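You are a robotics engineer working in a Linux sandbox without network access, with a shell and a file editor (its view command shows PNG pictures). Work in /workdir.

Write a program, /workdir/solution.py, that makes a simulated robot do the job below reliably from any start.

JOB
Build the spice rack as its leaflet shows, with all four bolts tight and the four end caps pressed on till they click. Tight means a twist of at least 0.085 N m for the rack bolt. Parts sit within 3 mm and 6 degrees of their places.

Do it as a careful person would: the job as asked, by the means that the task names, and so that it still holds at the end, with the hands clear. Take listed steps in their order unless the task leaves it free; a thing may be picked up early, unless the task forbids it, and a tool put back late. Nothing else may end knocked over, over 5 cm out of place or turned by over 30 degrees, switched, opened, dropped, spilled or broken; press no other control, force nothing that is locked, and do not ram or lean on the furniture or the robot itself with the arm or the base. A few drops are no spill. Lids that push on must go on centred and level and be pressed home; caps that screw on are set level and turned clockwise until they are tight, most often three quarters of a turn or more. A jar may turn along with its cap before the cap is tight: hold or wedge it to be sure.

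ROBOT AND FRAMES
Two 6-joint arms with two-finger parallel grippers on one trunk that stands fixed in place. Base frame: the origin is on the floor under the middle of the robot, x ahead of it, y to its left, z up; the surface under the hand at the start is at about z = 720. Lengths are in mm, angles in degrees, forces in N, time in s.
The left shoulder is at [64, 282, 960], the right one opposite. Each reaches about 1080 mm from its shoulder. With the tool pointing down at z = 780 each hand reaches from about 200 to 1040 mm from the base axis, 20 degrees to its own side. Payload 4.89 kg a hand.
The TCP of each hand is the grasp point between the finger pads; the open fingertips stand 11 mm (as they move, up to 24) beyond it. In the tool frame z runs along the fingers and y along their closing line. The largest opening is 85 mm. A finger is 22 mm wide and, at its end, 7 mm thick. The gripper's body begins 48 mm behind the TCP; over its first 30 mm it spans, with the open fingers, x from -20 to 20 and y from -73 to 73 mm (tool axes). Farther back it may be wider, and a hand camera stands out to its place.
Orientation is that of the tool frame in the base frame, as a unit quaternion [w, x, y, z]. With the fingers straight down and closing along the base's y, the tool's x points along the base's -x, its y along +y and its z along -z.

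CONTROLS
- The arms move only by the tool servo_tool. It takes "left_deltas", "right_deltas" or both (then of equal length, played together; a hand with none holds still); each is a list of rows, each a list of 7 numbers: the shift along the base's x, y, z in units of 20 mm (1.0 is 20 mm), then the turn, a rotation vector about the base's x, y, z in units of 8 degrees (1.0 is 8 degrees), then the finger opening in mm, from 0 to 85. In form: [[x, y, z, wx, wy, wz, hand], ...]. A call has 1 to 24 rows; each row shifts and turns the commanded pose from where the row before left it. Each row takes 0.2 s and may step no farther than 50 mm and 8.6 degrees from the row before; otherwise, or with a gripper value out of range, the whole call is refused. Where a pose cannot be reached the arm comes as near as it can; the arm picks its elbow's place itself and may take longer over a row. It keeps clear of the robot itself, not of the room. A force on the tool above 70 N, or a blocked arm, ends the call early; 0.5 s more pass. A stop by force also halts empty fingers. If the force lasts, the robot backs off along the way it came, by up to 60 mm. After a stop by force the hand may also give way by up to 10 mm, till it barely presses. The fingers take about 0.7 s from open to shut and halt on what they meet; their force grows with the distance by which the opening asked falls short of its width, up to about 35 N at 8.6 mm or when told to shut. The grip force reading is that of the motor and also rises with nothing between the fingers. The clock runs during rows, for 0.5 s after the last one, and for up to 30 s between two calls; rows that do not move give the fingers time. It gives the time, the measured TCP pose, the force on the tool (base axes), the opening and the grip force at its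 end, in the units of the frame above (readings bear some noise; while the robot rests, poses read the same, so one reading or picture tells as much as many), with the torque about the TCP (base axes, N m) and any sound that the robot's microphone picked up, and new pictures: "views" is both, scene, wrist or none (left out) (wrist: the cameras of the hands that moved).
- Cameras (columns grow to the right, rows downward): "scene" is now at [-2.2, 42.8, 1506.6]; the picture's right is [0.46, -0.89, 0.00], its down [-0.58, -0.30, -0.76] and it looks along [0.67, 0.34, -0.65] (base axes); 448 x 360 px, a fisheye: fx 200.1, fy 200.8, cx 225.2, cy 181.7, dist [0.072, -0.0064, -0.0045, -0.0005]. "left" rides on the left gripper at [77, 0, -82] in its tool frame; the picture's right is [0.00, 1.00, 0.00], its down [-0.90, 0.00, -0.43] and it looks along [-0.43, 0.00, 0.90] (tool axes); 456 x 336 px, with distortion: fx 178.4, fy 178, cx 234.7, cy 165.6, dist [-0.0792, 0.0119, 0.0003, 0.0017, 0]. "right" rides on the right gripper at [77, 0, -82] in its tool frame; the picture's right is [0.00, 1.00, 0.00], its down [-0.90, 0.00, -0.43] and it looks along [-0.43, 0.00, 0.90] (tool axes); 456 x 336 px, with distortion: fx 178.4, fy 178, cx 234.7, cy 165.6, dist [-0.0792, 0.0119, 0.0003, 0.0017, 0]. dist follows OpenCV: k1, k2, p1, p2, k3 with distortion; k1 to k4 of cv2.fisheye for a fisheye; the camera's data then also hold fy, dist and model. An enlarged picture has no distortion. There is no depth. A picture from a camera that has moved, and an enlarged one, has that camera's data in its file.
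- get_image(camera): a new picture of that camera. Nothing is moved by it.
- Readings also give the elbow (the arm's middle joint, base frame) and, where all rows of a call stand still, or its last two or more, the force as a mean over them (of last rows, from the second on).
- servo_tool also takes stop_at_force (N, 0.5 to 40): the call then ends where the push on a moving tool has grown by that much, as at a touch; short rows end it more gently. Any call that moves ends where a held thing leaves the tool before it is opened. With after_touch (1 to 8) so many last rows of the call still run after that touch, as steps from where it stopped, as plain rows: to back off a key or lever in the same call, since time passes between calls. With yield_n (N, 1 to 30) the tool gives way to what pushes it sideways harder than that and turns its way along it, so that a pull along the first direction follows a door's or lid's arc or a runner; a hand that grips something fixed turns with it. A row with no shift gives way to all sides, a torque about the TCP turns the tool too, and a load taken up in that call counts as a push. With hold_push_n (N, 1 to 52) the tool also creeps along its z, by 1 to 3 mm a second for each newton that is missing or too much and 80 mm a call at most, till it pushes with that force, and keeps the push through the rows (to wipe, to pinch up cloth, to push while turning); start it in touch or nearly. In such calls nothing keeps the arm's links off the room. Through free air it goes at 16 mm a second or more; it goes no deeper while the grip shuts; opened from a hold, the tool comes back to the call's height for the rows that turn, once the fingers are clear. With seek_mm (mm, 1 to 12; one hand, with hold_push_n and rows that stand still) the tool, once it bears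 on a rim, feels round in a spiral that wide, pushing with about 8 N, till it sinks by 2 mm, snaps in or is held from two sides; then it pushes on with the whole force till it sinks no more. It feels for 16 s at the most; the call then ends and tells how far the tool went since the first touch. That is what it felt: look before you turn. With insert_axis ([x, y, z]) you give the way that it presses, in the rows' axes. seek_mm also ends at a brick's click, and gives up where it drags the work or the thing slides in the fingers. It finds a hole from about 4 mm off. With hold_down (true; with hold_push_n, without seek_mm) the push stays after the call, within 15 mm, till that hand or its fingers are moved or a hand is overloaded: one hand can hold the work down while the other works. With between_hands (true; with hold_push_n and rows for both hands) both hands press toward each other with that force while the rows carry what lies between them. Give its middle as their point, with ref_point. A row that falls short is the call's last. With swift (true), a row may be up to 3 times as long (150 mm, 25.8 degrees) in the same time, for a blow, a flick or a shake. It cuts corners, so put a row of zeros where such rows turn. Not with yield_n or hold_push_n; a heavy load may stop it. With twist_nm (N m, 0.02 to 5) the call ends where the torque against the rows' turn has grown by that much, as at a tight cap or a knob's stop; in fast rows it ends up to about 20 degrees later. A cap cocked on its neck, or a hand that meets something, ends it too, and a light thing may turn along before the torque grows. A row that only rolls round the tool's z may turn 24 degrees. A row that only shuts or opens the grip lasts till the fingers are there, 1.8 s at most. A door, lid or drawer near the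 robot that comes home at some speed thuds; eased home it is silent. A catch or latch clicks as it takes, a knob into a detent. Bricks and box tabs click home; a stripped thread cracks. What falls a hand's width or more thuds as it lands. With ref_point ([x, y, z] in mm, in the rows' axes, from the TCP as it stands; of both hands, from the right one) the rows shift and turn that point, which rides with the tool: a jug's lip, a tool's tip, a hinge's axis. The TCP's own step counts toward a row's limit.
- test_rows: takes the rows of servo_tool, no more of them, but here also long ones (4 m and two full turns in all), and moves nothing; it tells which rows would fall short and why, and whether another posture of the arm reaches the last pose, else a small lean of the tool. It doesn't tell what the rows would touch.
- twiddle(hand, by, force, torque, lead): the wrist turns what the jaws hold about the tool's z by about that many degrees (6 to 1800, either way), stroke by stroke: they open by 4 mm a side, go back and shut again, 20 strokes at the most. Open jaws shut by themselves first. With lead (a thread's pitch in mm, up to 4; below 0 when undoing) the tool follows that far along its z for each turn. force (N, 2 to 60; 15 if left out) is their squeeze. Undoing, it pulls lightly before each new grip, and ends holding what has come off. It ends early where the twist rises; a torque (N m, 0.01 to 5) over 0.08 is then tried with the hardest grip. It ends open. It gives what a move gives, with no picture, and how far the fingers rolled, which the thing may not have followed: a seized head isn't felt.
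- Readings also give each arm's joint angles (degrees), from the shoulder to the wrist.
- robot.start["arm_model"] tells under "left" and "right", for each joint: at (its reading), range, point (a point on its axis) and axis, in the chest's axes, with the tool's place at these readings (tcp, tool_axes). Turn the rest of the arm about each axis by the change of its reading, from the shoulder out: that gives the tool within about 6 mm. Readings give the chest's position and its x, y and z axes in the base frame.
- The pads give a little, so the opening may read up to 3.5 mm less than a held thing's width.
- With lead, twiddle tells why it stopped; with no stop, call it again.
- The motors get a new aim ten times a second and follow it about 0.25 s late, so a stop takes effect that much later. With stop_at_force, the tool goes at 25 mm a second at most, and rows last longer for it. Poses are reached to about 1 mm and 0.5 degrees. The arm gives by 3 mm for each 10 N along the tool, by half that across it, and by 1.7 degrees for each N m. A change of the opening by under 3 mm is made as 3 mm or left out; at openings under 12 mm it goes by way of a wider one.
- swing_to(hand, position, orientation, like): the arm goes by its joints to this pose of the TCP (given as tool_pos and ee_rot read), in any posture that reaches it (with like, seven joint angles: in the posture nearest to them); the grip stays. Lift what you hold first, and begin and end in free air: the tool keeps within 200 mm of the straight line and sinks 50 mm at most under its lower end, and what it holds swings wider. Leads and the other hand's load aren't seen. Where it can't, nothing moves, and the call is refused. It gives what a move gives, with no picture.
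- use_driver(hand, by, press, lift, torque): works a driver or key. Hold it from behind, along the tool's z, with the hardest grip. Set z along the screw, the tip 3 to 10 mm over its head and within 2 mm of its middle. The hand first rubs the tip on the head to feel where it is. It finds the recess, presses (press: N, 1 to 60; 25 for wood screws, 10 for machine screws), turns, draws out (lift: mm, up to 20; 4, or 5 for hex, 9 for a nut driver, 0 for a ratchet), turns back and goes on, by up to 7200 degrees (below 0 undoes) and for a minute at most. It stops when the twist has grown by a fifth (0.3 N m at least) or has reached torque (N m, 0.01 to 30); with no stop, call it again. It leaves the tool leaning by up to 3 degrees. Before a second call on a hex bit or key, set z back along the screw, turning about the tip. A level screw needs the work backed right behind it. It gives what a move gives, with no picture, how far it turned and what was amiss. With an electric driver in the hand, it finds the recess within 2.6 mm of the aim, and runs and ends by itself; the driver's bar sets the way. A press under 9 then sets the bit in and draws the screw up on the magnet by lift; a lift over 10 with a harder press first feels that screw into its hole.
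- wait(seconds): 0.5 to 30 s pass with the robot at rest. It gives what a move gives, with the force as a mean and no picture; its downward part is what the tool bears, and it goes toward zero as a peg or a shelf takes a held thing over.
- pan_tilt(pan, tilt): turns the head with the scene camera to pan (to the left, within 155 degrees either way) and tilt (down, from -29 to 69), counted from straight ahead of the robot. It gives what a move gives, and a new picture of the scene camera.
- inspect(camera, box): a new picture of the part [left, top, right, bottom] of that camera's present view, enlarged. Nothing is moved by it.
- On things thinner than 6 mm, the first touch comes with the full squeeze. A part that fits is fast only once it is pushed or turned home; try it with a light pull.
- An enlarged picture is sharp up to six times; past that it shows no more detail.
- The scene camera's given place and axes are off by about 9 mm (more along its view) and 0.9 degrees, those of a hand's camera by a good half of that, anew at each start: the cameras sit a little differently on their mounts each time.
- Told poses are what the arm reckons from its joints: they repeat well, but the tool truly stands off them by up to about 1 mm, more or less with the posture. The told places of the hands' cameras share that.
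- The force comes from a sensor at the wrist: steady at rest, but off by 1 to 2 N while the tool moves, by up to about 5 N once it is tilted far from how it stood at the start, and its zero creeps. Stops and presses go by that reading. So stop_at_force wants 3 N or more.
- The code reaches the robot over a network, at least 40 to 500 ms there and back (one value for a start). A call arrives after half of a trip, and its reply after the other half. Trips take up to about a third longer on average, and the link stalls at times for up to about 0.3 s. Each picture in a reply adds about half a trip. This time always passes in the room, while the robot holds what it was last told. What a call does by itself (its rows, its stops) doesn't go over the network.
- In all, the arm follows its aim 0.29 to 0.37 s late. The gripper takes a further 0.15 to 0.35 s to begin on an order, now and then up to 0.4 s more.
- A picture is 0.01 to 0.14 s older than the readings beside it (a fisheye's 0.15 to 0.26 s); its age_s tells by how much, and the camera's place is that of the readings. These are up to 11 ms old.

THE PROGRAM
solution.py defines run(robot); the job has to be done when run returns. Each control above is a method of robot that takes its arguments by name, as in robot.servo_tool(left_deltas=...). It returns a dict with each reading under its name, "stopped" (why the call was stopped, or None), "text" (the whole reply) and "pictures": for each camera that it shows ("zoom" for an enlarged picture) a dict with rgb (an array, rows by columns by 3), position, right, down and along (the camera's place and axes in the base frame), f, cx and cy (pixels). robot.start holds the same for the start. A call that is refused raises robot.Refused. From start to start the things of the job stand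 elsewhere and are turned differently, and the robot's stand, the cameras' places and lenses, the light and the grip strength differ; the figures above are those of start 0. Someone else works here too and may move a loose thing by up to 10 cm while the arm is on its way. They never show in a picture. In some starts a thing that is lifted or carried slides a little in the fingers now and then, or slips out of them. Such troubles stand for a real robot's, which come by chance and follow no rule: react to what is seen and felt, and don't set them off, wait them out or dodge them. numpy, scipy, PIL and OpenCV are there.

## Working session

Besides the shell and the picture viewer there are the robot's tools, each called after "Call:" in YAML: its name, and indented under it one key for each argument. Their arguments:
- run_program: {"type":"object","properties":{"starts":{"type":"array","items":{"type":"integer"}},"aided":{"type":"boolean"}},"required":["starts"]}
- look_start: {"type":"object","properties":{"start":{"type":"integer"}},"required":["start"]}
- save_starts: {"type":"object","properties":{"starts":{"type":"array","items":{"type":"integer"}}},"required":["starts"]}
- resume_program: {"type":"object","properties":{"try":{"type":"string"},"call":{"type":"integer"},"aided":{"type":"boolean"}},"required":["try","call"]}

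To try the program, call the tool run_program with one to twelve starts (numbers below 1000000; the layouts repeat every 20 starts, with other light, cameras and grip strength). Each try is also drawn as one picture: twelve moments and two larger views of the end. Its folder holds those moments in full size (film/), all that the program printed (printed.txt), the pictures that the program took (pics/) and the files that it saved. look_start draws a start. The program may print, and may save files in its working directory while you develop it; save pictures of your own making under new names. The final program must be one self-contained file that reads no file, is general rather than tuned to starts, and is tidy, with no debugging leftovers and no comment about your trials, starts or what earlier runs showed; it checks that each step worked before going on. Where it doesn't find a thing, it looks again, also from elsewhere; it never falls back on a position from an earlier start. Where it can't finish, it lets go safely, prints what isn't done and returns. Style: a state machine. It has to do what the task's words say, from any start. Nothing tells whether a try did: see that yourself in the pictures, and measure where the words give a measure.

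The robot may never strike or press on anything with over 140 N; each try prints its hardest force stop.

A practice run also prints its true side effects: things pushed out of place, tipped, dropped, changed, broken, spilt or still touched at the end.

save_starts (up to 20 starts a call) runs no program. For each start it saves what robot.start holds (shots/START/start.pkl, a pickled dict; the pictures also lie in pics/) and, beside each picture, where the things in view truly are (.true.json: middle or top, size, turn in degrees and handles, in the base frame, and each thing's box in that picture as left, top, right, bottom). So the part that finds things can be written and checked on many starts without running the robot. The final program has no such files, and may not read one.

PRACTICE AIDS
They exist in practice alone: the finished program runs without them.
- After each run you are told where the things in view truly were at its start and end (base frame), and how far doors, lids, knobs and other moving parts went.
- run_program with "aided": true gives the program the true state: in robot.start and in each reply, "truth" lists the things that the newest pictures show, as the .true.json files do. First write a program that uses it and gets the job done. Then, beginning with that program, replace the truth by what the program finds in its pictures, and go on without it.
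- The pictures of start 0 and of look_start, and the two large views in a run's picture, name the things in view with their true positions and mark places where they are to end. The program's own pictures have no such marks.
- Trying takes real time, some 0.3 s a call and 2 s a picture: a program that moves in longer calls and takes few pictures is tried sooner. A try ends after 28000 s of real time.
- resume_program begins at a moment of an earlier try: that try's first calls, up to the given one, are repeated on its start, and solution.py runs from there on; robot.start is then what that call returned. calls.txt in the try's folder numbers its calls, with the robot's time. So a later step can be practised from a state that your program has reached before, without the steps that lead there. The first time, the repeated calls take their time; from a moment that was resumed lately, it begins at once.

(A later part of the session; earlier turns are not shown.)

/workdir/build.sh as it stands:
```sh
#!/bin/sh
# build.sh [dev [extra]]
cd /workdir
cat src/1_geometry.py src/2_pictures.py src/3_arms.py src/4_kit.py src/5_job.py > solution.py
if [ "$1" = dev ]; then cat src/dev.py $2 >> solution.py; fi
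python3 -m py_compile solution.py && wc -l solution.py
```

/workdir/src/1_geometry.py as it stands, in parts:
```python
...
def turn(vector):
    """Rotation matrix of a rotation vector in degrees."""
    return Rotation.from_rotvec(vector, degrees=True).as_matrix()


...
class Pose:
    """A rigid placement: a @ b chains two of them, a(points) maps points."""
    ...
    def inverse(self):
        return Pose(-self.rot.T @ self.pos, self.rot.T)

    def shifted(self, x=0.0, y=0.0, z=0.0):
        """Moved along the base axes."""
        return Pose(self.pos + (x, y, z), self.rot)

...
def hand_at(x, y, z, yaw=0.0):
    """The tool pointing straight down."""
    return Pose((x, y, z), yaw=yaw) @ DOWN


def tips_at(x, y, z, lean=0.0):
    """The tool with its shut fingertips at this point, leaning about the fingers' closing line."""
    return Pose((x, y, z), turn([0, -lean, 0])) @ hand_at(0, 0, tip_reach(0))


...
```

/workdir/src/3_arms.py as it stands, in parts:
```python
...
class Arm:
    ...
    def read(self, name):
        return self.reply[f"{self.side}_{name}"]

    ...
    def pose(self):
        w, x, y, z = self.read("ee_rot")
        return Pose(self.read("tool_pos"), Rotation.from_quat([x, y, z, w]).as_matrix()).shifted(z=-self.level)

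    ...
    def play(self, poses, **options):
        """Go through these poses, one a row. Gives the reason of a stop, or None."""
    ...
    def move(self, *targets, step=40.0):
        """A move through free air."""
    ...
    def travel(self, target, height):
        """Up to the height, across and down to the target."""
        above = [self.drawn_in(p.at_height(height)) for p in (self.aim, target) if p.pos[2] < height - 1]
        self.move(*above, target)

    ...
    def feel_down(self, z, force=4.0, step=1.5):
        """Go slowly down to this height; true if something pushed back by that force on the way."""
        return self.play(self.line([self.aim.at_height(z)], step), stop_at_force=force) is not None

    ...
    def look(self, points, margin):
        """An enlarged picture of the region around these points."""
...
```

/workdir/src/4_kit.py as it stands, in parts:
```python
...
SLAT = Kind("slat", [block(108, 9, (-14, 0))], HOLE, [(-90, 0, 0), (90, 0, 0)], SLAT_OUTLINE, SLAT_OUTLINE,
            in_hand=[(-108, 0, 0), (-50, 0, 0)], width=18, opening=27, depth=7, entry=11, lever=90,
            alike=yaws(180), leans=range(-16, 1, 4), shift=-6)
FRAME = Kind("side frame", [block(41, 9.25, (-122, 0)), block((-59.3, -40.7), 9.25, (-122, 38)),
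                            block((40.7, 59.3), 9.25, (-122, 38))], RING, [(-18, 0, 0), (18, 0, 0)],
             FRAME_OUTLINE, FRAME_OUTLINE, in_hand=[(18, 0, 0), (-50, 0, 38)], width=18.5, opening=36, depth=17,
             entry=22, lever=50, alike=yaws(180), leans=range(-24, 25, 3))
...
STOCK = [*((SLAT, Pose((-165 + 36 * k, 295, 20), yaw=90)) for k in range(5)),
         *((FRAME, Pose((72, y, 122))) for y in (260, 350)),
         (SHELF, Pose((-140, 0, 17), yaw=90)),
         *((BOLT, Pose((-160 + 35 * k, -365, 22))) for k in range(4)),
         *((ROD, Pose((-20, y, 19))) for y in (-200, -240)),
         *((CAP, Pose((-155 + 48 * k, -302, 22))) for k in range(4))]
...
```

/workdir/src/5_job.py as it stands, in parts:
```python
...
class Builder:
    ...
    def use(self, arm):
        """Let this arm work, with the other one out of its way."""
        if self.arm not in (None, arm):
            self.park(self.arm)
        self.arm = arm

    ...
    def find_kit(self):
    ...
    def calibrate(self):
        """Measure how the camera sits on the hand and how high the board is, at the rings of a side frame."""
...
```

View /tmp/m.png

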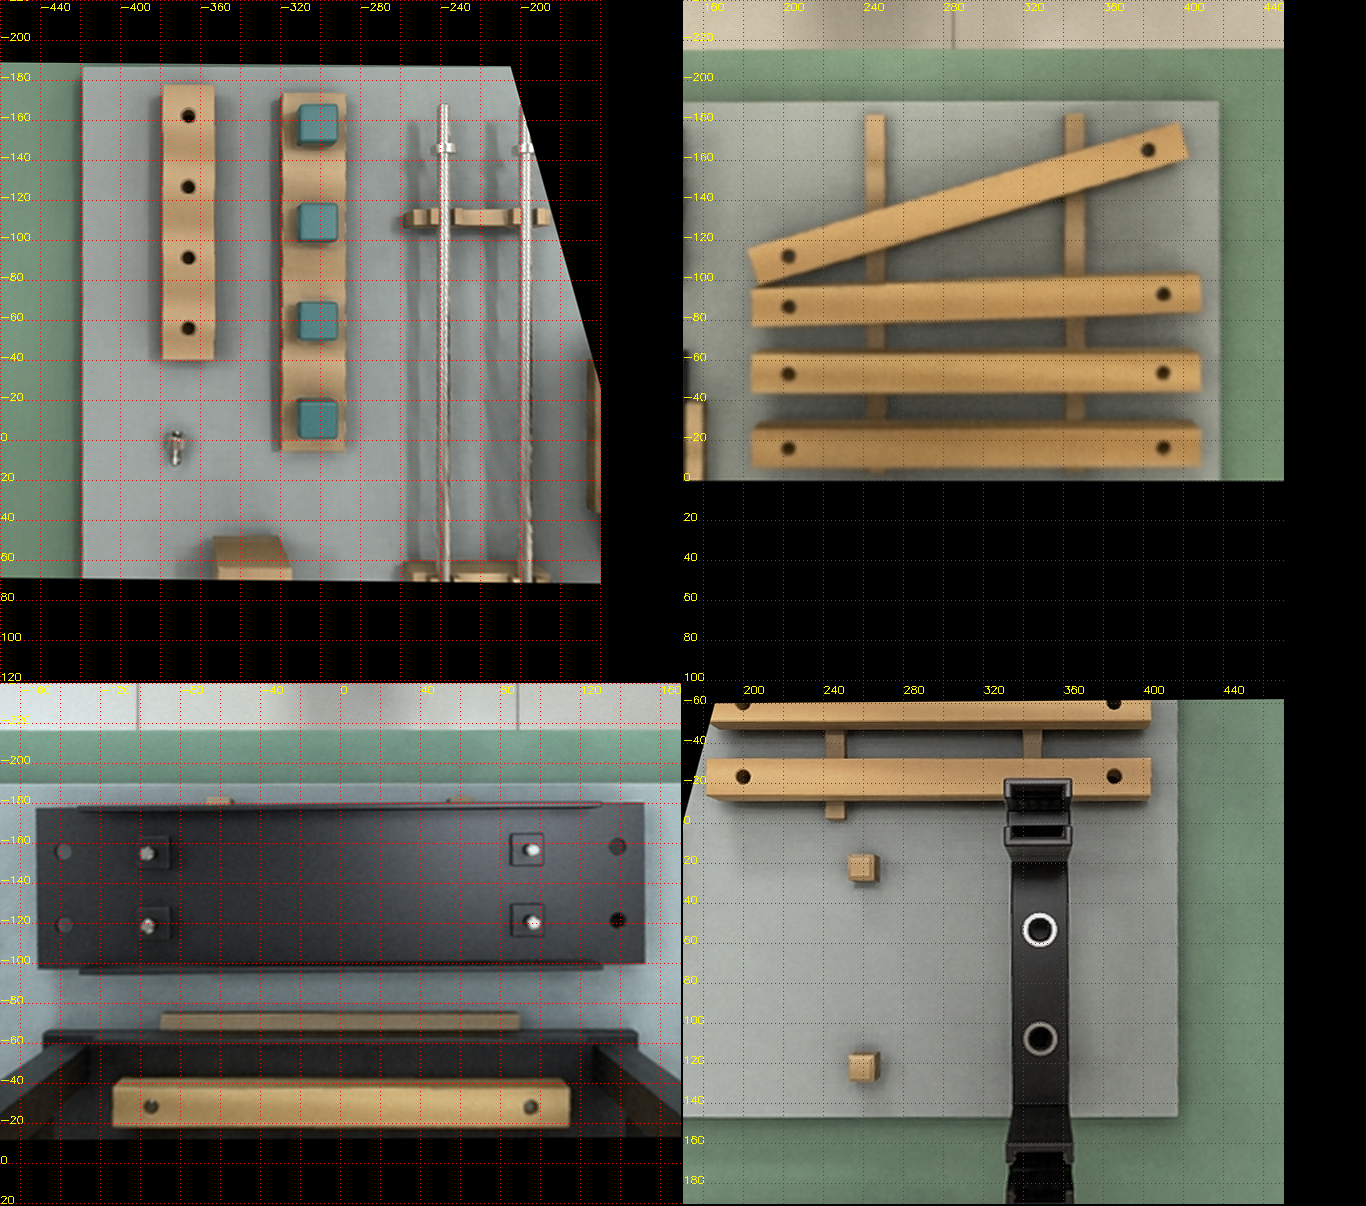

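```bash
cd /workdir && cat > /tmp/t.py <<'EOF'

def SETUP(b):
    b.find_kit(); b.use(b.arms[0]); b.calibrate()
    a = b.arm
    f = [p for p in b.parts if p.kind is FRAME][1].pose
    a.grip = 85.
    a.travel(Pose(f.pos + (0, 150, 30), turn([-50, 0, 0])) @ hand_at(0, 0, 0, 90), 260)
    a.look([f.pos + (0, 0, 40), f.pos - (0, 0, 122)], 70)
    print(a.pose.pos, a.read('joint angles'), b.board.pos, f.pos, a.links.hand, a.links.wrist)
    # drag test on the outermost slat
    for k, force in ((0, 5), (4, 10)):
        s = [p for p in b.parts if p.kind is SLAT][k]
        s.pose = f @ STOCK[6][1].inverse() @ STOCK[k][1]
        a.grip = 0.
        t = s.pose @ tips_at(0, 0, 0)
        t = Pose(t.pos, hand_at(0, 0, 0, 90).rot)
        a.travel(t.shifted(z=12), 228)
        a.feel_down(t.pos[2] - 10, 4)
        d = -12 if k == 0 else 12
        a.play([a.aim.shifted(x=d * i / 6) for i in range(1, 7)], hold_push_n=force)
        print(a.reply['stopped'], a.read('ft_force'), a.pose.pos - t.pos)
        a.aim = a.pose
        a.move(a.aim.shifted(z=40))
    return b.finish
EOF
./build.sh dev /tmp/t.py
```

```text
1237 solution.py
```

Call:
run_program:
  starts: [1]
  aided: true

```text
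start 1: the program ran to its end; ended at 75 s after 36 calls; force stops 0; side effects: none; picture: runs/025_start1/film.png
truly, at the start (base frame, mm): bamboo slat middle [495.0, 275.0, 748.0], turned -90.0 degrees; bamboo slat middle [531.0, 275.0, 748.0], turned -90.0 degrees; bamboo slat middle [567.0, 275.0, 748.0], turned -90.0 degrees; bamboo slat middle [603.0, 275.0, 748.0], turned -90.0 degrees; bamboo slat middle [639.0, 275.0, 748.0], turned -90.0 degrees; side frame middle [732.0, 330.0, 815.0], turned -90.0 degrees; guard rod middle [640.0, -220.0, 754.0], turned 0.0 degrees; side frame middle [732.0, 240.0, 815.0], turned -90.0 degrees; guard rod middle [640.0, -260.0, 754.0], turned 0.0 degrees; upper shelf middle [520.0, -20.0, 755.0], turned -90.0 degrees; rack bolt middle [500.0, -385.0, 749.0], turned -90.0 degrees; end cap middle [505.0, -322.0, 748.0], turned -90.0 degrees; rack bolt middle [535.0, -385.0, 749.0], turned -90.0 degrees; end cap middle [553.0, -322.0, 748.0], turned -90.0 degrees; rack bolt middle [570.0, -385.0, 749.0], turned -90.0 degrees; end cap middle [601.0, -322.0, 748.0], turned -90.0 degrees
truly, at the end (base frame, mm): bamboo slat middle [484.0, 275.0, 748.0], turned -90.0 degrees; bamboo slat middle [531.0, 275.0, 748.0], turned -90.0 degrees; bamboo slat middle [567.0, 275.0, 748.0], turned -90.0 degrees; bamboo slat middle [603.0, 275.0, 748.0], turned -90.0 degrees; bamboo slat middle [650.0, 275.0, 748.0], turned -90.0 degrees; side frame middle [732.0, 330.0, 815.0], turned -90.0 degrees; guard rod middle [640.0, -220.0, 754.0], turned 0.0 degrees; side frame middle [732.0, 240.0, 815.0], turned -90.0 degrees; guard rod middle [640.0, -260.0, 754.0], turned 0.0 degrees; upper shelf middle [520.0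, -20.0, 755.0], turned -90.0 degrees; end cap middle [505.0, -322.0, 748.0], turned -90.0 degrees; end cap middle [553.0, -322.0, 748.0], turned -90.0 degrees; end cap middle [601.0, -322.0, 748.0], turned -90.0 degrees; end cap middle [649.0, -322.0, 748.0], turned -90.0 degrees
[731.7 480.  151.7] [-30.9, 40.3, 0.0, 78.7, 87.5, 48.9, 47.1] [669.79 -11.92   0.  ] [732.25 330.13 122.  ] 242.01859999999996 100.04567999999992
None [2.3, -0.1, 4.3] [-10.59   0.25  -0.3 ]
None [-4.3, 0.6, 8.7] [11.81 -0.06 -0.5 ]
not done: fit the slat at [34.  0.] of the rack
not done: fit the slat at [0. 0.] of the rack
not done: fit the slat at [-34.   0.] of the rack
not done: fit the side frame at [   0. -135.] of the rack
not done: fit the side frame at [  0. 135.] of the rack
not done: fit the upper shelf at [0. 0.] of the rack
not done: fit the bolt at [ 18. 135.] of the rack
not done: fit the bolt at [-18. 135.] of the rack
not done: fit the bolt at [  18. -135.] of the rack
not done: fit the bolt at [ -18. -135.] of the rack
not done: tighten the bolt at [ 18. 135.] of the rack
not done: tighten the bolt at [-18. 135.] of the rack
not done: tighten the bolt at [  18. -135.] of the rack
not done: tighten the bolt at [ -18. -135.] of the rack
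not done: fit the slat at [17.  0.] of the rack
not done: fit the slat at [-17.   0.] of the rack
not done: fit the guard rod at [50.  0.] of the rack
not done: fit the guard rod at [-50.   0.] of the rack
not done: fit the end cap at [ 50. 135.] of the rack
not done: fit the end cap at [-50. 135.] of the rack
not done: press the end cap at [ 50. 135.] of the rack
not done: press the end cap at [-50. 135.] of the rack
not done: fit the end cap at [  50. -135.] of the rack
not done: fit the end cap at [ -50. -135.] of the rack
not done: press the end cap at [  50. -135.] of the rack
not done: press the end cap at [ -50. -135.] of the rack
```

```bash
cd /workdir && cat build.sh && wc -l src/* && cat src/1_geometry.py src/2_pictures.py
```

```text
#!/bin/sh
# build.sh [dev [extra]]
cd /workdir
cat src/1_geometry.py src/2_pictures.py src/3_arms.py src/4_kit.py src/5_job.py > solution.py
if [ "$1" = dev ]; then cat src/dev.py $2 >> solution.py; fi
python3 -m py_compile solution.py && wc -l solution.py
  113 src/1_geometry.py
  209 src/2_pictures.py
  181 src/3_arms.py
  160 src/4_kit.py
  455 src/5_job.py
   95 src/dev.py
    5 src/notight.py
 1218 total
import functools
import itertools
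import math
from dataclasses import dataclass

import cv2
import numpy as np
from scipy.optimize import least_squares
from scipy.spatial.transform import Rotation

BOARD_HEIGHT = 735.0


class Trouble(Exception):
    """A step did not work; the text says what was seen or felt."""


class Slipped(Trouble):
    """The thing in the fingers has left them."""


# ---------------------------------------------------------------- geometry

def turn(vector):
    """Rotation matrix of a rotation vector in degrees."""
    return Rotation.from_rotvec(vector, degrees=True).as_matrix()


def turn_vector(matrix):
    return Rotation.from_matrix(matrix).as_rotvec(degrees=True)


def wrap(angle, period=360.0):
    return (angle + period / 2) % period - period / 2


class Pose:
    """A rigid placement: a @ b chains two of them, a(points) maps points."""

    def __init__(self, pos=(0, 0, 0), rot=None, yaw=0.0):
        self.pos = np.array(pos, float)
        self.rot = turn([0, 0, yaw]) if rot is None else np.array(rot, float)

    def __matmul__(self, other):
        return Pose(self(other.pos), self.rot @ other.rot)

    def __call__(self, points):
        return np.asarray(points, float) @ self.rot.T + self.pos

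    def inverse(self):
        return Pose(-self.rot.T @ self.pos, self.rot.T)

    def shifted(self, x=0.0, y=0.0, z=0.0):
        """Moved along the base axes."""
        return Pose(self.pos + (x, y, z), self.rot)

    def at_height(self, z):
        return Pose((self.pos[0], self.pos[1], z), self.rot)

    @property
    def yaw(self):
        """Heading of the y axis, counted from the base's y."""
        return math.degrees(math.atan2(-self.rot[0, 1], self.rot[1, 1]))

    @property
    def tilt(self):
        """Angle between the z axis and the vertical, up or down."""
        return math.degrees(math.acos(min(1.0, abs(self.rot[2, 2]))))


def nudge(values):
    """The small pose of three shifts and three turns."""
    return Pose(values[:3], turn(values[3:]))


DOWN = Pose(rot=np.diag([-1.0, 1.0, -1.0]))


def hand_at(x, y, z, yaw=0.0):
    """The tool pointing straight down."""
    return Pose((x, y, z), yaw=yaw) @ DOWN


def tips_at(x, y, z, lean=0.0):
    """The tool with its shut fingertips at this point, leaning about the fingers' closing line."""
    return Pose((x, y, z), turn([0, -lean, 0])) @ hand_at(0, 0, tip_reach(0))


def tip_reach(opening):
    """How far the fingertips stand beyond the TCP."""
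    return float(np.interp(opening, [0, 20, 40, 60, 75, 85], [24, 24, 22.7, 19.3, 15.2, 11]))


def block(x, y, z):
    """Corners of a box; each argument is a half width or a pair of limits."""
    limits = [(-v, v) if np.isscalar(v) else v for v in (x, y, z)]
    return np.array(list(itertools.product(*limits)), float)


def circles(*sections):
    """Corners of a round piece along z, from pairs of radius and height."""
    angles = np.linspace(0, 2 * math.pi, 28, endpoint=False)
    return np.concatenate([np.stack([r * np.cos(angles), r * np.sin(angles), z + 0 * angles], 1) for r, z in sections])


def rounded(half_x, half_y, height, radius):
    """Corners of a box with rounded edges that hangs from z = 0."""
    ball = np.array([v for v in itertools.product((-1, 0, 1), repeat=3) if any(v)], float)
    ball *= radius / np.linalg.norm(ball, axis=1, keepdims=True)
    core = block(half_x - radius, half_y - radius, (radius - height, -radius))
    return (core[:, None] + ball).reshape(-1, 3)


# ---------------------------------------------------------------- pictures

def camera_pose(picture):
    return Pose(picture["position"], np.stack([picture[k] for k in ("right", "down", "along")], 1))


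class View:
    """An undistorted picture with its camera, corrected by the measured mounting error."""

    def __init__(self, picture, level, mount=np.zeros(6)):
        self.picture = picture
        self.camera = camera_pose(picture).shifted(z=-level) @ nudge(mount)
        self.f = picture["f"]
        self.centre = np.array([picture["cx"], picture["cy"]]) - 0.5
        self.size = np.array(picture["rgb"].shape[1::-1])
        self.channels = {}

    def project(self, points):
        local = (np.asarray(points, float) - self.camera.pos) @ self.camera.rot
        return self.centre + self.f * local[..., :2] / np.maximum(local[..., 2:], 1.0)

    def on_level(self, pixels, z):
        """Where the rays of these pixels meet the level z."""
        flat = (np.asarray(pixels, float) - self.centre) / self.f
        rays = np.concatenate([flat, np.ones_like(flat[..., :1])], -1) @ self.camera.rot.T
        return self.camera.pos + rays * ((z - self.camera.pos[2]) / rays[..., 2:])

    def shows(self, points, margin=4):
        pixels = self.project(points)
        return np.all((pixels > margin) & (pixels < self.size - 1 - margin), -1)

    def channel(self, name):
        """One number a pixel that is high on light, wooden, teal or red things."""
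        if name not in self.channels:
            r, g, b = np.moveaxis(np.sqrt(self.picture["rgb"].astype(np.float32) + 8) / 16, 2, 0)
            self.channels[name] = {"light": (r + g + b) / 3, "wood": 2 * (r - b),
                                   "teal": g + b - 2 * r, "red": 2 * (r - g)}[name]
        return self.channels[name]

    def at(self, name, pixels):
        return cv2.remap(self.channel(name), pixels.astype(np.float32), None, cv2.INTER_LINEAR,
                         borderMode=cv2.BORDER_REPLICATE)

    def sample(self, name, points):
        return self.at(name, self.project(points))


def plane_grid(half_x, half_y, cell):
    """Points of the plane z = 0: rows run along x, columns along y."""
    nx, ny = int(round(half_x / cell)), int(round(half_y / cell))
    x, y = np.mgrid[-nx:nx + 1, -ny:ny + 1] * cell
    return np.stack([x, y, np.zeros_like(x)], -1)


def likeness(image, pattern, window, floor=0.02):
    """Correlation (-1 to 1) of a pattern within its window, damped where the image is flat."""
    weight = (window / window.sum()).astype(np.float32)
    pattern = pattern - (pattern * weight).sum()
    pattern = (pattern * weight / math.sqrt((pattern ** 2 * weight).sum())).astype(np.float32)
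    image = image - image.mean()
    mean = cv2.matchTemplate(image, weight, cv2.TM_CCORR)
    spread = cv2.matchTemplate(image * image, weight, cv2.TM_CCORR) - mean ** 2
    return cv2.matchTemplate(image, pattern, cv2.TM_CCORR) / np.sqrt(np.maximum(spread, 0) + floor ** 2)


def peak(scores):
    """Offset of the highest score from the middle, in cells, and the score."""
    index = np.array(np.unravel_index(scores.argmax(), scores.shape))
    offset = index - (np.array(scores.shape) - 1) / 2
    for axis, step in enumerate(np.eye(2, dtype=int)):
        if 0 < index[axis] < scores.shape[axis] - 1:
            low, top, high = (scores[tuple(index + k * step)] for k in (-1, 0, 1))
            offset[axis] += (low - high) / min(2 * (low - 2 * top + high), -1e-9)
    return offset, float(scores.max())


class Spot:
    """A round mark: between two radii it is higher (sign 1) or lower (-1) in a channel than around."""

    def __init__(self, channel, sign, inner, outer, window):
        self.channel, self.sign = channel, sign
        self.inner, self.outer, self.window = inner, outer, window

    def scores(self, view, pose, reach, cell):
        radius = np.linalg.norm(plane_grid(self.window, self.window, cell), axis=-1)
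        pattern = np.clip((self.outer - radius) / cell + 0.5, 0, 1)
        if self.inner:
            pattern *= np.clip((radius - self.inner) / cell + 0.5, 0, 1)
        half = (round(reach / cell) + len(radius) // 2) * cell
        image = view.sample(self.channel, pose(plane_grid(half, half, cell)))
        return likeness(image, self.sign * pattern, radius <= self.window)

    def find(self, view, pose, reach, least=0.55):
        """The mark's middle, within reach of the pose in its xy plane, or None."""
        if not view.shows(pose(plane_grid(self.outer, self.outer, self.outer))).all():
            return None
        offset, score = peak(self.scores(view, pose, reach, 0.25))
        if score < least or np.abs(offset).max() * 0.25 > reach - 0.2:
            return None
        return pose([*offset * 0.25, 0])


def search_marks(view, spot, marks, guess, reach, turns):
    """Level poses near the guess for a set of marks of one height, each with its mean score, best first."""
    marks = np.array(marks, float)
    cell = 0.5 if reach <= 30 else 1.0
    span = math.ceil(np.linalg.norm(marks[:, :2], axis=1).max()) + 1
    level = guess @ Pose((0, 0, marks[0, 2]))
    scores = spot.scores(view, level, reach + span, cell)
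    half = (len(scores) // 2) * cell
    scores[~view.shows(level(plane_grid(half, half, cell)))] = 0
    middle, n = len(scores) // 2, int(reach / cell)
    best, angles = np.full((2 * n + 1, 2 * n + 1), -1.0), np.zeros((2 * n + 1, 2 * n + 1))
    for angle in np.linspace(-turns, turns, 2 * int(math.radians(turns) * (span - 1) / cell) + 1):
        cells = np.rint(Pose(yaw=angle)(marks)[:, :2] / cell).astype(int) + middle
        total = sum(scores[i - n:i + n + 1, j - n:j + n + 1] for i, j in cells) / len(marks)
        angles[total > best] = angle if span > 1 else 0
        best = np.maximum(best, total)
    found = []
    for _ in range(8):
        i, j = np.unravel_index(best.argmax(), best.shape)
        found.append((guess @ Pose(((i - n) * cell, (j - n) * cell, 0), yaw=angles[i, j]), float(best[i, j])))
        cv2.circle(best, (int(j), int(i)), int(8 / cell), -1.0, -1)
    return found


def sightings(view, spot, marks, pose, reach=2.0):
    """Pairs of a mark and where it is seen, for the marks that are seen."""
    seen = [(mark, spot.find(view, pose @ Pose(mark), reach)) for mark in marks]
    return [(np.array(mark, float), point) for mark, point in seen if point is not None]


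def fit_marks(pairs, pose):
    """The pose, shifted and turned on its level, that lays the marks on their sightings."""
    marks, points = (np.array(side) for side in zip(*pairs))

    def misses(v):
        return ((pose @ Pose((v[0], v[1], 0), yaw=v[2]))(marks) - points)[:, :2].ravel()

    v = least_squares(lambda v: np.r_[misses(v), 0.01 * v], np.zeros(3), loss="soft_l1", f_scale=0.3).x
    return pose @ Pose((v[0], v[1], 0), yaw=v[2]), float(np.sqrt(np.mean(misses(v) ** 2)))


class Solid:
    """A convex piece whose outline shows in a channel, higher inside (sign 1) or lower (-1), or as any edge."""

    def __init__(self, corners, channel=None, sign=1):
        self.corners, self.channel, self.sign = np.array(corners, float), channel, sign

    def outline(self, view, pose):
        """Points of the outline in the piece's frame, and their inward normals in the picture."""
        pixels = view.project(pose(self.corners))
        hull = cv2.convexHull(pixels.astype(np.float32), returnPoints=False).ravel()
        points, normals = [], []
        for a, b in zip(hull, np.roll(hull, -1)):
            count = int(np.clip(np.linalg.norm(self.corners[b] - self.corners[a]) / 1.2, 1, 28))
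            share = (np.arange(count)[:, None] + 0.5) / count
            points.append(self.corners[a] + share * (self.corners[b] - self.corners[a]))
            along = pixels[b] - pixels[a]
            normals.append(np.tile([-along[1], along[0]] / np.linalg.norm(along), (count, 1)))
        points, normals = np.concatenate(points), np.concatenate(normals)
        seen = view.shows(pose(points))
        return points[seen], normals[seen]

    def contrast(self, view, pixels, normals, width):
        """The step across the outline at these pixels, looking so many pixels to either side."""
        def step(name):
            return sum(np.sign(offset) / 2 * view.at(name, pixels + offset * width * normals)
                       for offset in (-1, -0.4, 0.4, 1))

        return self.sign * step(self.channel) if self.channel else np.hypot(step("light"), step("wood"))


def fit_outline(view, solids, guess, reach, lever):
    """The pose near the guess at which the outlines lie on edges, and the share of them that does.

    reach gives, for three shifts and three turns in the part's frame, how far to search;
    lever is the distance at which a turn is felt.
    """
    reach = np.array(reach, float)
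    free = np.flatnonzero(reach)
    unit = np.where(free < 3, 1.0, math.degrees(1 / lever))
    values, step, share = np.zeros(6), 1.2, 0.0
    counts = np.ceil(reach[free] / unit / step).astype(int)
    while step > 0.03:
        pose = guess @ nudge(values)
        trials = np.stack(np.meshgrid(*(np.arange(-n, n + 1) for n in counts)), -1).reshape(-1, len(free))
        trials = trials * step * unit
        steps = []
        for solid in solids:
            points, normals = solid.outline(view, pose)
            if not len(points):
                continue
            pixels = view.project(pose(points))
            slopes = [view.project((guess @ nudge(values + 0.1 * np.eye(6)[k]))(points)) - pixels for k in free]
            scale = view.f / np.linalg.norm(pose(points) - view.camera.pos, axis=1, keepdims=True)
            moved = pixels + np.tensordot(trials, np.array(slopes) / 0.1, 1)
            steps.append(solid.contrast(view, moved, normals, np.maximum(1.3 * max(step, 0.3) * scale, 1.5)))
        if not steps:
            return guess, 0.0
        steps = np.concatenate(steps, 1)
        stray = (((values[free] + trials) / reach[free]) ** 2).sum(1)
        best = np.argmax(np.arcsinh(steps / 0.05).mean(1) - 0.03 * stray)
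        values[free] += trials[best]
        share = float((steps[best] > 0.03).mean())
        step, counts = step / 2, np.full(len(free), 3)
    return guess @ nudge(values), share
```

```bash
cd /workdir && cat src/3_arms.py src/4_kit.py
```

```text
# ---------------------------------------------------------------- arms

class Links:
    """The lengths of an arm, taken from its model, to tell how far it has to stretch."""

    def __init__(self, start, side):
        model = start["arm_model"][side]
        point, axis, tcp = np.array(model["point"]), np.array(model["axis"]), np.array(model["tcp"])
        across = axis[1]

        def in_plane(v):
            return float(np.linalg.norm(v - across * (v @ across)))

        self.shoulder = point[0] + start["chest position"]
        self.span = in_plane(point[3] - point[1]) + in_plane(point[4] - point[3])
        self.offset = float((point[5] - point[0]) @ across)
        self.wrist = abs(float((tcp - point[5]) @ axis[5]))
        self.hand = abs(float((tcp - point[5]) @ axis[6]))

    def slack(self, pose):
        """How many mm the arm could stretch beyond this tool pose."""
        centre = pose((0, 0, -self.hand)) - self.shoulder
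        radius = max(math.hypot(*centre[:2]), abs(self.offset))
        pan = math.atan2(centre[1], centre[0]) - math.asin(self.offset / radius)
        across = np.array([-math.sin(pan), math.cos(pan), 0])
        forward = np.cross(pose.rot[:, 2], across)
        end = centre - self.offset * across - self.wrist * forward / np.linalg.norm(forward)
        return self.span - float(np.linalg.norm(end))


@functools.cache
def hand_points(opening):
    """Points on the outside of the hand in the tool frame; those behind the fingers stand off a little."""
    half = opening / 2
    back, along_x, along_y = np.array([
        (0, 11, half + 7), (7, 11, half + 7), (8, 11, half + 13.5), (38, 11, half + 13.5), (45, 16, half + 30),
        (65, 23, 50 + opening / 4), (95, 26, 71 + opening / 10), (115, 34, 71), (135, 46, 51), (220, 55, 55)]).T
    points = []
    for depth in (0, 4, 7, *range(8, 220, 6)):
        x, y = np.interp(depth, back, along_x), np.interp(depth, back, along_y)
        z = tip_reach(opening) - depth
        across = np.linspace(half if depth < 45 else 0, y, 3 if depth < 45 else 7)
        for side in (-1, 1):
            points += [(u, side * y, z) for u in np.linspace(-x, x, 5)]
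            points += [(u, side * v, z) for u in (-x, x) for v in across[:-1]]
    camera = itertools.product(np.linspace(30, 105, 7), np.linspace(-28, 28, 5), (-68, -90, -112))
    return np.array([*points, *camera])


class Arm:
    """One arm with its gripper and camera. Heights count from the kit's board, as this arm feels it."""

    def __init__(self, robot, side):
        self.robot, self.side = robot, side
        self.reply = robot.start
        self.links = Links(robot.start, side)
        self.lens = robot.start["pictures"][side]
        self.level = BOARD_HEIGHT
        self.mount = np.zeros(6)
        self.calibrated = False
        self.camera = self.pose.inverse() @ camera_pose(self.lens).shifted(z=-self.level)
        self.aim = self.pose
        self.grip = min(85.0, self.read("opening"))

    def read(self, name):
        return self.reply[f"{self.side}_{name}"]

    @property
    def pose(self):
        w, x, y, z = self.read("ee_rot")
        return Pose(self.read("tool_pos"), Rotation.from_quat([x, y, z, w]).as_matrix()).shifted(z=-self.level)

    def slack(self, pose):
        return self.links.slack(pose.shifted(z=self.level))

    def outward(self, point):
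        way = (point - self.links.shoulder) * (1, 1, 0)
        return way / np.linalg.norm(way)

    def leaning(self, pose, pivot, slack=20.0):
        """The pose, leant about the pivot as far as the arm needs to reach it."""
        axis = np.cross(self.outward(pose.pos), (0, 0, 1))
        for angle in range(0, 41, 2):
            leant = Pose(pivot, turn(axis * angle)) @ pose.shifted(*-np.asarray(pivot))
            if self.slack(leant) >= slack:
                return leant
        raise Trouble(f"the {self.side} arm does not reach {np.round(pose.pos)}")

    def drawn_in(self, pose):
        """The pose, drawn toward the shoulder as far as the arm needs to reach it."""
        while self.slack(pose) < 3:
            pose = pose.shifted(*-4 * self.outward(pose.pos))
        return pose

    def play(self, poses, **options):
        """Go through these poses, one a row. Gives the reason of a stop, or None."""
        for first in range(0, len(poses), 24):
            rows = []
            for pose in poses[first:first + 24]:
                rows.append([*(pose.pos - self.aim.pos) / 20, *turn_vector(pose.rot @ self.aim.rot.T) / 8, self.grip])
                self.aim = pose
            self.reply = self.robot.servo_tool(**{f"{self.side}_deltas": np.array(rows).tolist()}, **options)
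            stop = self.reply["stopped"]
            if stop:
                self.aim = self.pose
                if "left the tool" in stop:
                    raise Slipped("the part left the fingers")
                return stop
        return None

    def line(self, targets, step):
        """Poses along straight lines; the wrist turns through yaw 0, never through 180."""
        poses, last = [], self.aim
        for target in targets:
            ends = [np.r_[p.pos, p.yaw, turn_vector(hand_at(0, 0, 0, p.yaw).rot.T @ p.rot)] for p in (last, target)]
            change = ends[1] - ends[0]
            turning = abs(change[3]) + np.linalg.norm(change[4:])
            count = max(1, math.ceil(np.linalg.norm(change[:3]) / step), math.ceil(turning / 8))
            for k in range(1, count + 1):
                v = ends[0] + change * k / count
                poses.append(self.drawn_in(Pose(v[:3], hand_at(0, 0, 0, v[3]).rot @ turn(v[4:]))))
            last = target
        return poses

    def move(self, *targets, step=40.0):
        """A move through free air."""
        for _ in range(2):
            poses = self.line(targets, step)
            if stop := self.play(poses + poses[-1:]):
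                raise Trouble(f"a move was cut short: {stop}")
            if np.linalg.norm(self.pose.pos - targets[-1].pos) < 3:
                return
            self.aim, targets = self.pose, targets[-1:]
        raise Trouble(f"the {self.side} arm did not get to {np.round(targets[-1].pos)}")

    def travel(self, target, height):
        """Up to the height, across and down to the target."""
        above = [self.drawn_in(p.at_height(height)) for p in (self.aim, target) if p.pos[2] < height - 1]
        self.move(*above, target)

    def settle(self, target, within=0.4, lever=0.0):
        """Come down to the target anew till the readings agree; the arm ignores very small orders."""
        trim = np.zeros(3)
        for _ in range(4):
            miss = (target.pos - self.pose.pos) * (1, 1, 0)
            twist = math.radians(abs(wrap(target.yaw - self.pose.yaw)))
            if np.linalg.norm(miss) <= within and twist * lever <= 1.3 * within:
                break
            trim += 0.5 * miss
            aim = target.shifted(*trim)
            self.move(Pose(aim.pos + (0, 0, 3), turn([0, 0, 1.2 if lever else 0]) @ aim.rot), aim)

        self.grip = opening
        self.play([self.aim])
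        return self.read("opening")

    def feel_down(self, z, force=4.0, step=1.5):
        """Go slowly down to this height; true if something pushed back by that force on the way."""
        return self.play(self.line([self.aim.at_height(z)], step), stop_at_force=force) is not None

    def twiddle(self, **options):
        self.reply = self.robot.twiddle(hand=self.side, **options)
        self.aim, self.grip = self.pose, self.read("opening")
        return self.reply

    def look(self, points, margin):
        """An enlarged picture of the region around these points."""
        around = np.reshape(points, (-1, 1, 3)) + plane_grid(margin, margin, margin).reshape(-1, 3)
        local = (self.pose @ self.camera @ nudge(self.mount)).inverse()(around.reshape(-1, 3))
        flat = np.clip(local[:, :2] / np.maximum(local[:, 2:], 1.0), -1.6, 1.6)
        r2, (k1, k2) = (flat ** 2).sum(1, keepdims=True), self.lens["dist"][:2]
        pixels = (self.lens["cx"], self.lens["cy"]) + self.lens["f"] * flat * (1 + k1 * r2 + k2 * r2 ** 2)
        size = np.array(self.lens["rgb"].shape[1::-1])
        low, high = np.clip(pixels.min(0), 0, size), np.clip(pixels.max(0), 0, size)
        extent = size * np.clip(((high - low) / size).max(), 1 / 6, 1)
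        low = np.clip((low + high - extent) / 2, 0, size - extent)
        box = [int(round(v)) for v in (*low, *(low + extent))]
        return View(self.robot.inspect(camera=self.side, box=box)["pictures"]["zoom"], self.level, self.mount)


# ---------------------------------------------------------------- the kit
# The rack's frame lies on the board under the middle of the base, with y along the rack.
# A part's frame lies in the middle of its top, with x along it and y along the fingers' closing line.

PIN = Spot("light", 1, 0, 2.9, 5.5)
HOLE = Spot("wood", -1, 0, 3.5, 6.5)
RING = Spot("light", 1, 4.0, 5.5, 8.0)
HEAD = Spot("light", 1, 0, 4.8, 8.0)


@dataclass(eq=False)
class Kind:
    """What is known of one sort of part; lengths are in its own frame."""
    name: str
    boxes: list        # the room that it takes
    spot: Spot         # the look of the marks by which it is searched for
    marks: list
    on_board: list     # its outline as it shows against the board
    on_rack: list      # and against the dark rack
    in_hand: list      # points that the camera sees of it in the fingers
    width: float
    opening: float     # of the fingers that come down round it
    depth: float       # of the fingertips under its origin
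    entry: float       # height over its seat at which it can first touch
    lever: float       # distance of its fitting ends from the middle
    alike: list        # turns that leave it the same
    leans: range
    shift: float = 0.0

    @property
    def hang(self):
        return -min(box[0, 2] for box in self.boxes)

    def grasp(self, lean):
        """The tool in the part's frame, with the lower corner of the fingertips at the depth."""
        corner = 11 * math.sin(math.radians(abs(lean)))
        return tips_at(self.shift + np.clip(0.3 * lean, -4, 4), 0, corner - self.depth, lean)


def yaws(step):
    return [Pose(yaw=angle) for angle in range(0, 360, step)]


def disc(x, y, z, radius, sign):
    return Solid(circles((radius, z)) + (x, y, 0), "light", sign)


SLAT_OUTLINE = [Solid(rounded(108, 9, 14, 0.8), "wood", 1)]
FRAME_OUTLINE = [disc(x, 0, 0, radius, sign) for x in (-18, 18) for radius, sign in ((5.5, 1), (4, -1))]
SHELF_PINS = [(x, y, 15.3) for x in (-90, 90) for y in (-17, 17)]
SHELF_OUTLINE = [disc(*pin, 2.7, 1) for pin in SHELF_PINS]
ROD_PIECES = [[(6, 120.3), (6, 124.5)], [(3, 70), (3, 119)], [(3, 126), (3, 144.5)]]
ROD_OUTLINE = [Solid(circles(*piece)[:, [2, 0, 1]] * (end, 1, 1)) for piece in ROD_PIECES for end in (-1, 1)]
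CAP_OUTLINE = [Solid(rounded(9.25, 9.25, 11.6, 1.5), "teal", 1)]

SLAT = Kind("slat", [block(108, 9, (-14, 0))], HOLE, [(-90, 0, 0), (90, 0, 0)], SLAT_OUTLINE, SLAT_OUTLINE,
            in_hand=[(-108, 0, 0), (-50, 0, 0)], width=18, opening=27, depth=7, entry=11, lever=90,
            alike=yaws(180), leans=range(-16, 1, 4), shift=-6)
FRAME = Kind("side frame", [block(41, 9.25, (-122, 0)), block((-59.3, -40.7), 9.25, (-122, 38)),
                            block((40.7, 59.3), 9.25, (-122, 38))], RING, [(-18, 0, 0), (18, 0, 0)],
             FRAME_OUTLINE, FRAME_OUTLINE, in_hand=[(18, 0, 0), (-50, 0, 38)], width=18.5, opening=36, depth=17,
             entry=22, lever=50, alike=yaws(180), leans=range(-24, 25, 3))
SHELF = Kind("upper shelf", [block(148.5, 39.5, (-9, 0)), block(121, (-39.5, -36.5), (0, 12)),
                             block(121, (36.5, 39.5), (0, 12))], PIN, SHELF_PINS, SHELF_OUTLINE, SHELF_OUTLINE,
             in_hand=SHELF_PINS[:2], width=79, opening=85, depth=2, entry=44, lever=135, alike=yaws(180),
             leans=range(-12, 1, 4))
BOLT = Kind("bolt", [block(5, 5, (-17, 0))], Spot("wood", -1, 0, 5, 8), [(0, 0, 0)],
            [Solid(circles((4.8, 0)), "wood", -1)], [disc(0, 0, 0, 4.7, 1), disc(0, 0, 0, 3.0, -1)],
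            in_hand=[(0, 0, 0), (0, 0, -17)], width=10, opening=18, depth=5.2, entry=5.5, lever=0,
            alike=yaws(15), leans=range(0, 19, 3))
ROD = Kind("guard rod", [block(144.5, 3, 3)], Spot("wood", 1, 0, 5, 12), [(-122.4, 0, 0), (122.4, 0, 0)],
           ROD_OUTLINE, ROD_OUTLINE, in_hand=[(-140, 0, 0), (-100, 0, 0)], width=6, opening=15,
           depth=5, entry=18, lever=130, leans=range(1), shift=-30,
           alike=[flip @ Pose(rot=turn([roll, 0, 0])) for flip in yaws(180) for roll in range(-25, 26, 5)])
CAP = Kind("end cap", [block(9.25, 9.25, (-19, 0))], Spot("teal", 1, 0, 10, 16), [(0, 0, 0)], CAP_OUTLINE, CAP_OUTLINE,
           in_hand=[(0, 0, 0), (0, 0, -19)], width=18.5, opening=29, depth=8.5, entry=6, lever=10,
           alike=yaws(90), leans=range(-21, 22, 3))

# Where the board holds the parts; each is searched for round there before it is taken.
STOCK = [*((SLAT, Pose((-165 + 36 * k, 295, 20), yaw=90)) for k in range(5)),
         *((FRAME, Pose((72, y, 122))) for y in (260, 350)),
         (SHELF, Pose((-140, 0, 17), yaw=90)),
         *((BOLT, Pose((-160 + 35 * k, -365, 22))) for k in range(4)),
         *((ROD, Pose((-20, y, 19))) for y in (-200, -240)),
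         *((CAP, Pose((-155 + 48 * k, -302, 22))) for k in range(4))]
FIXTURES = [block(1000, 1000, (-50, 0)), block(65, 150, (0, 8)), block((-65, -61), 121, (0, 20)),
            block((61, 65), 121, (0, 20)), block((35, 105), (-370, -300), (0, 102))]
BOLT_TRAVEL, CAP_TRAVEL = 5.6, 1.3


@dataclass
class Job:
    """One thing to do: an action on a part of a kind at a seat, and the marks by which the rack is found for it."""
    action: str
    kind: Kind
    seat: Pose
    spot: Spot
    marks: list


def leaflet():
    """The jobs in the leaflet's order; within a step, the seats farthest from the stock come first."""
    lower, upper = (34, 0, -34), (17, -17)
    ends = (135, -135)

    def pairs(xs, y, z):
        return [(x, side * y, z) for x in xs for side in (-1, 1)]

    jobs = [Job("fit", SLAT, Pose((x, 0, 27), yaw=90), PIN, pairs(lower[k:], 90, 23.3)) for k, x in enumerate(lower)]
    jobs += [Job("fit", FRAME, Pose((0, y, 130)), HOLE, pairs(lower, 90, 27)) for y in ends[::-1]]
    jobs += [Job("fit", SHELF, Pose((0, 0, 133), yaw=90), RING, pairs((18, -18), 135, 130))]
    for action in ("fit", "tighten"):
        jobs += [Job(action, BOLT, Pose((x, y, 139 + BOLT_TRAVEL)), PIN, pairs(upper, 90, 148.3))
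                 for y in ends for x in (18, -18)]
    jobs += [Job("fit", SLAT, Pose((x, 0, 152), yaw=90), PIN, pairs(upper[k:], 90, 148.3)) for k, x in enumerate(upper)]
    jobs += [Job("fit", ROD, Pose((x, 0, 156), yaw=90), HEAD, pairs((18, -18), 135, 139)) for x in (50, -50)]
    for y in ends:
        jobs += [Job(action, CAP, Pose((x, y, 179.6 + CAP_TRAVEL)), HEAD, [(18, y, 139), (-18, y, 139)])
                 for action in ("fit", "press") for x in (50, -50)]
    return jobs


@dataclass(eq=False)
class Part:
    kind: Kind
    pose: Pose
    seat: Pose = None
    seen: bool = False
    lost: bool = False


def board_pattern(points):
    """How dark and how wooden the full board is at these points of the rack's frame."""
    def covers(pose, box):
        local = pose.inverse()(points)[..., :2]
        return np.all((local > box[0, :2]) & (local < box[-1, :2]), -1)

    dark = covers(Pose(), block(65, 150, 0)) | covers(Pose((-140, 0, 0)), block(40, 149, 0))
    wood = covers(Pose((-83, -302, 0)), block(92, 15, 0)) | covers(Pose((-108, -365, 0)), block(70, 13, 0))
    for kind, pose in STOCK:
        if kind is SLAT:
            wood |= covers(pose, block(108, 11, 0))
    return dark.astype(np.float32), wood.astype(np.float32), covers(Pose((-20, 0, 0)), block(170, 420, 0))


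def find_board(view):
    """The rack's frame as the head camera sees it, and how well the picture matches."""
    cell, middle = 5.0, Pose((700, 0, 0))
    grid = middle(plane_grid(700, 900, cell)) + (0, 0, 14)
    light, wood = (np.where(view.shows(grid, 0), view.sample(name, grid), np.median(view.channel(name)))
                   for name in ("light", "wood"))
    best = (-1.0, middle)
    for angle in range(-30, 31, 2):
        dark, wooden, window = board_pattern(Pose(yaw=-angle)(plane_grid(380, 480, cell)))
        offset, score = peak((likeness(light, -dark, window) + likeness(wood, wooden, window)) / 2)
        if score > best[0]:
            best = (score, middle @ Pose((*offset * cell, 0), yaw=angle))
    return best[1], best[0]
```

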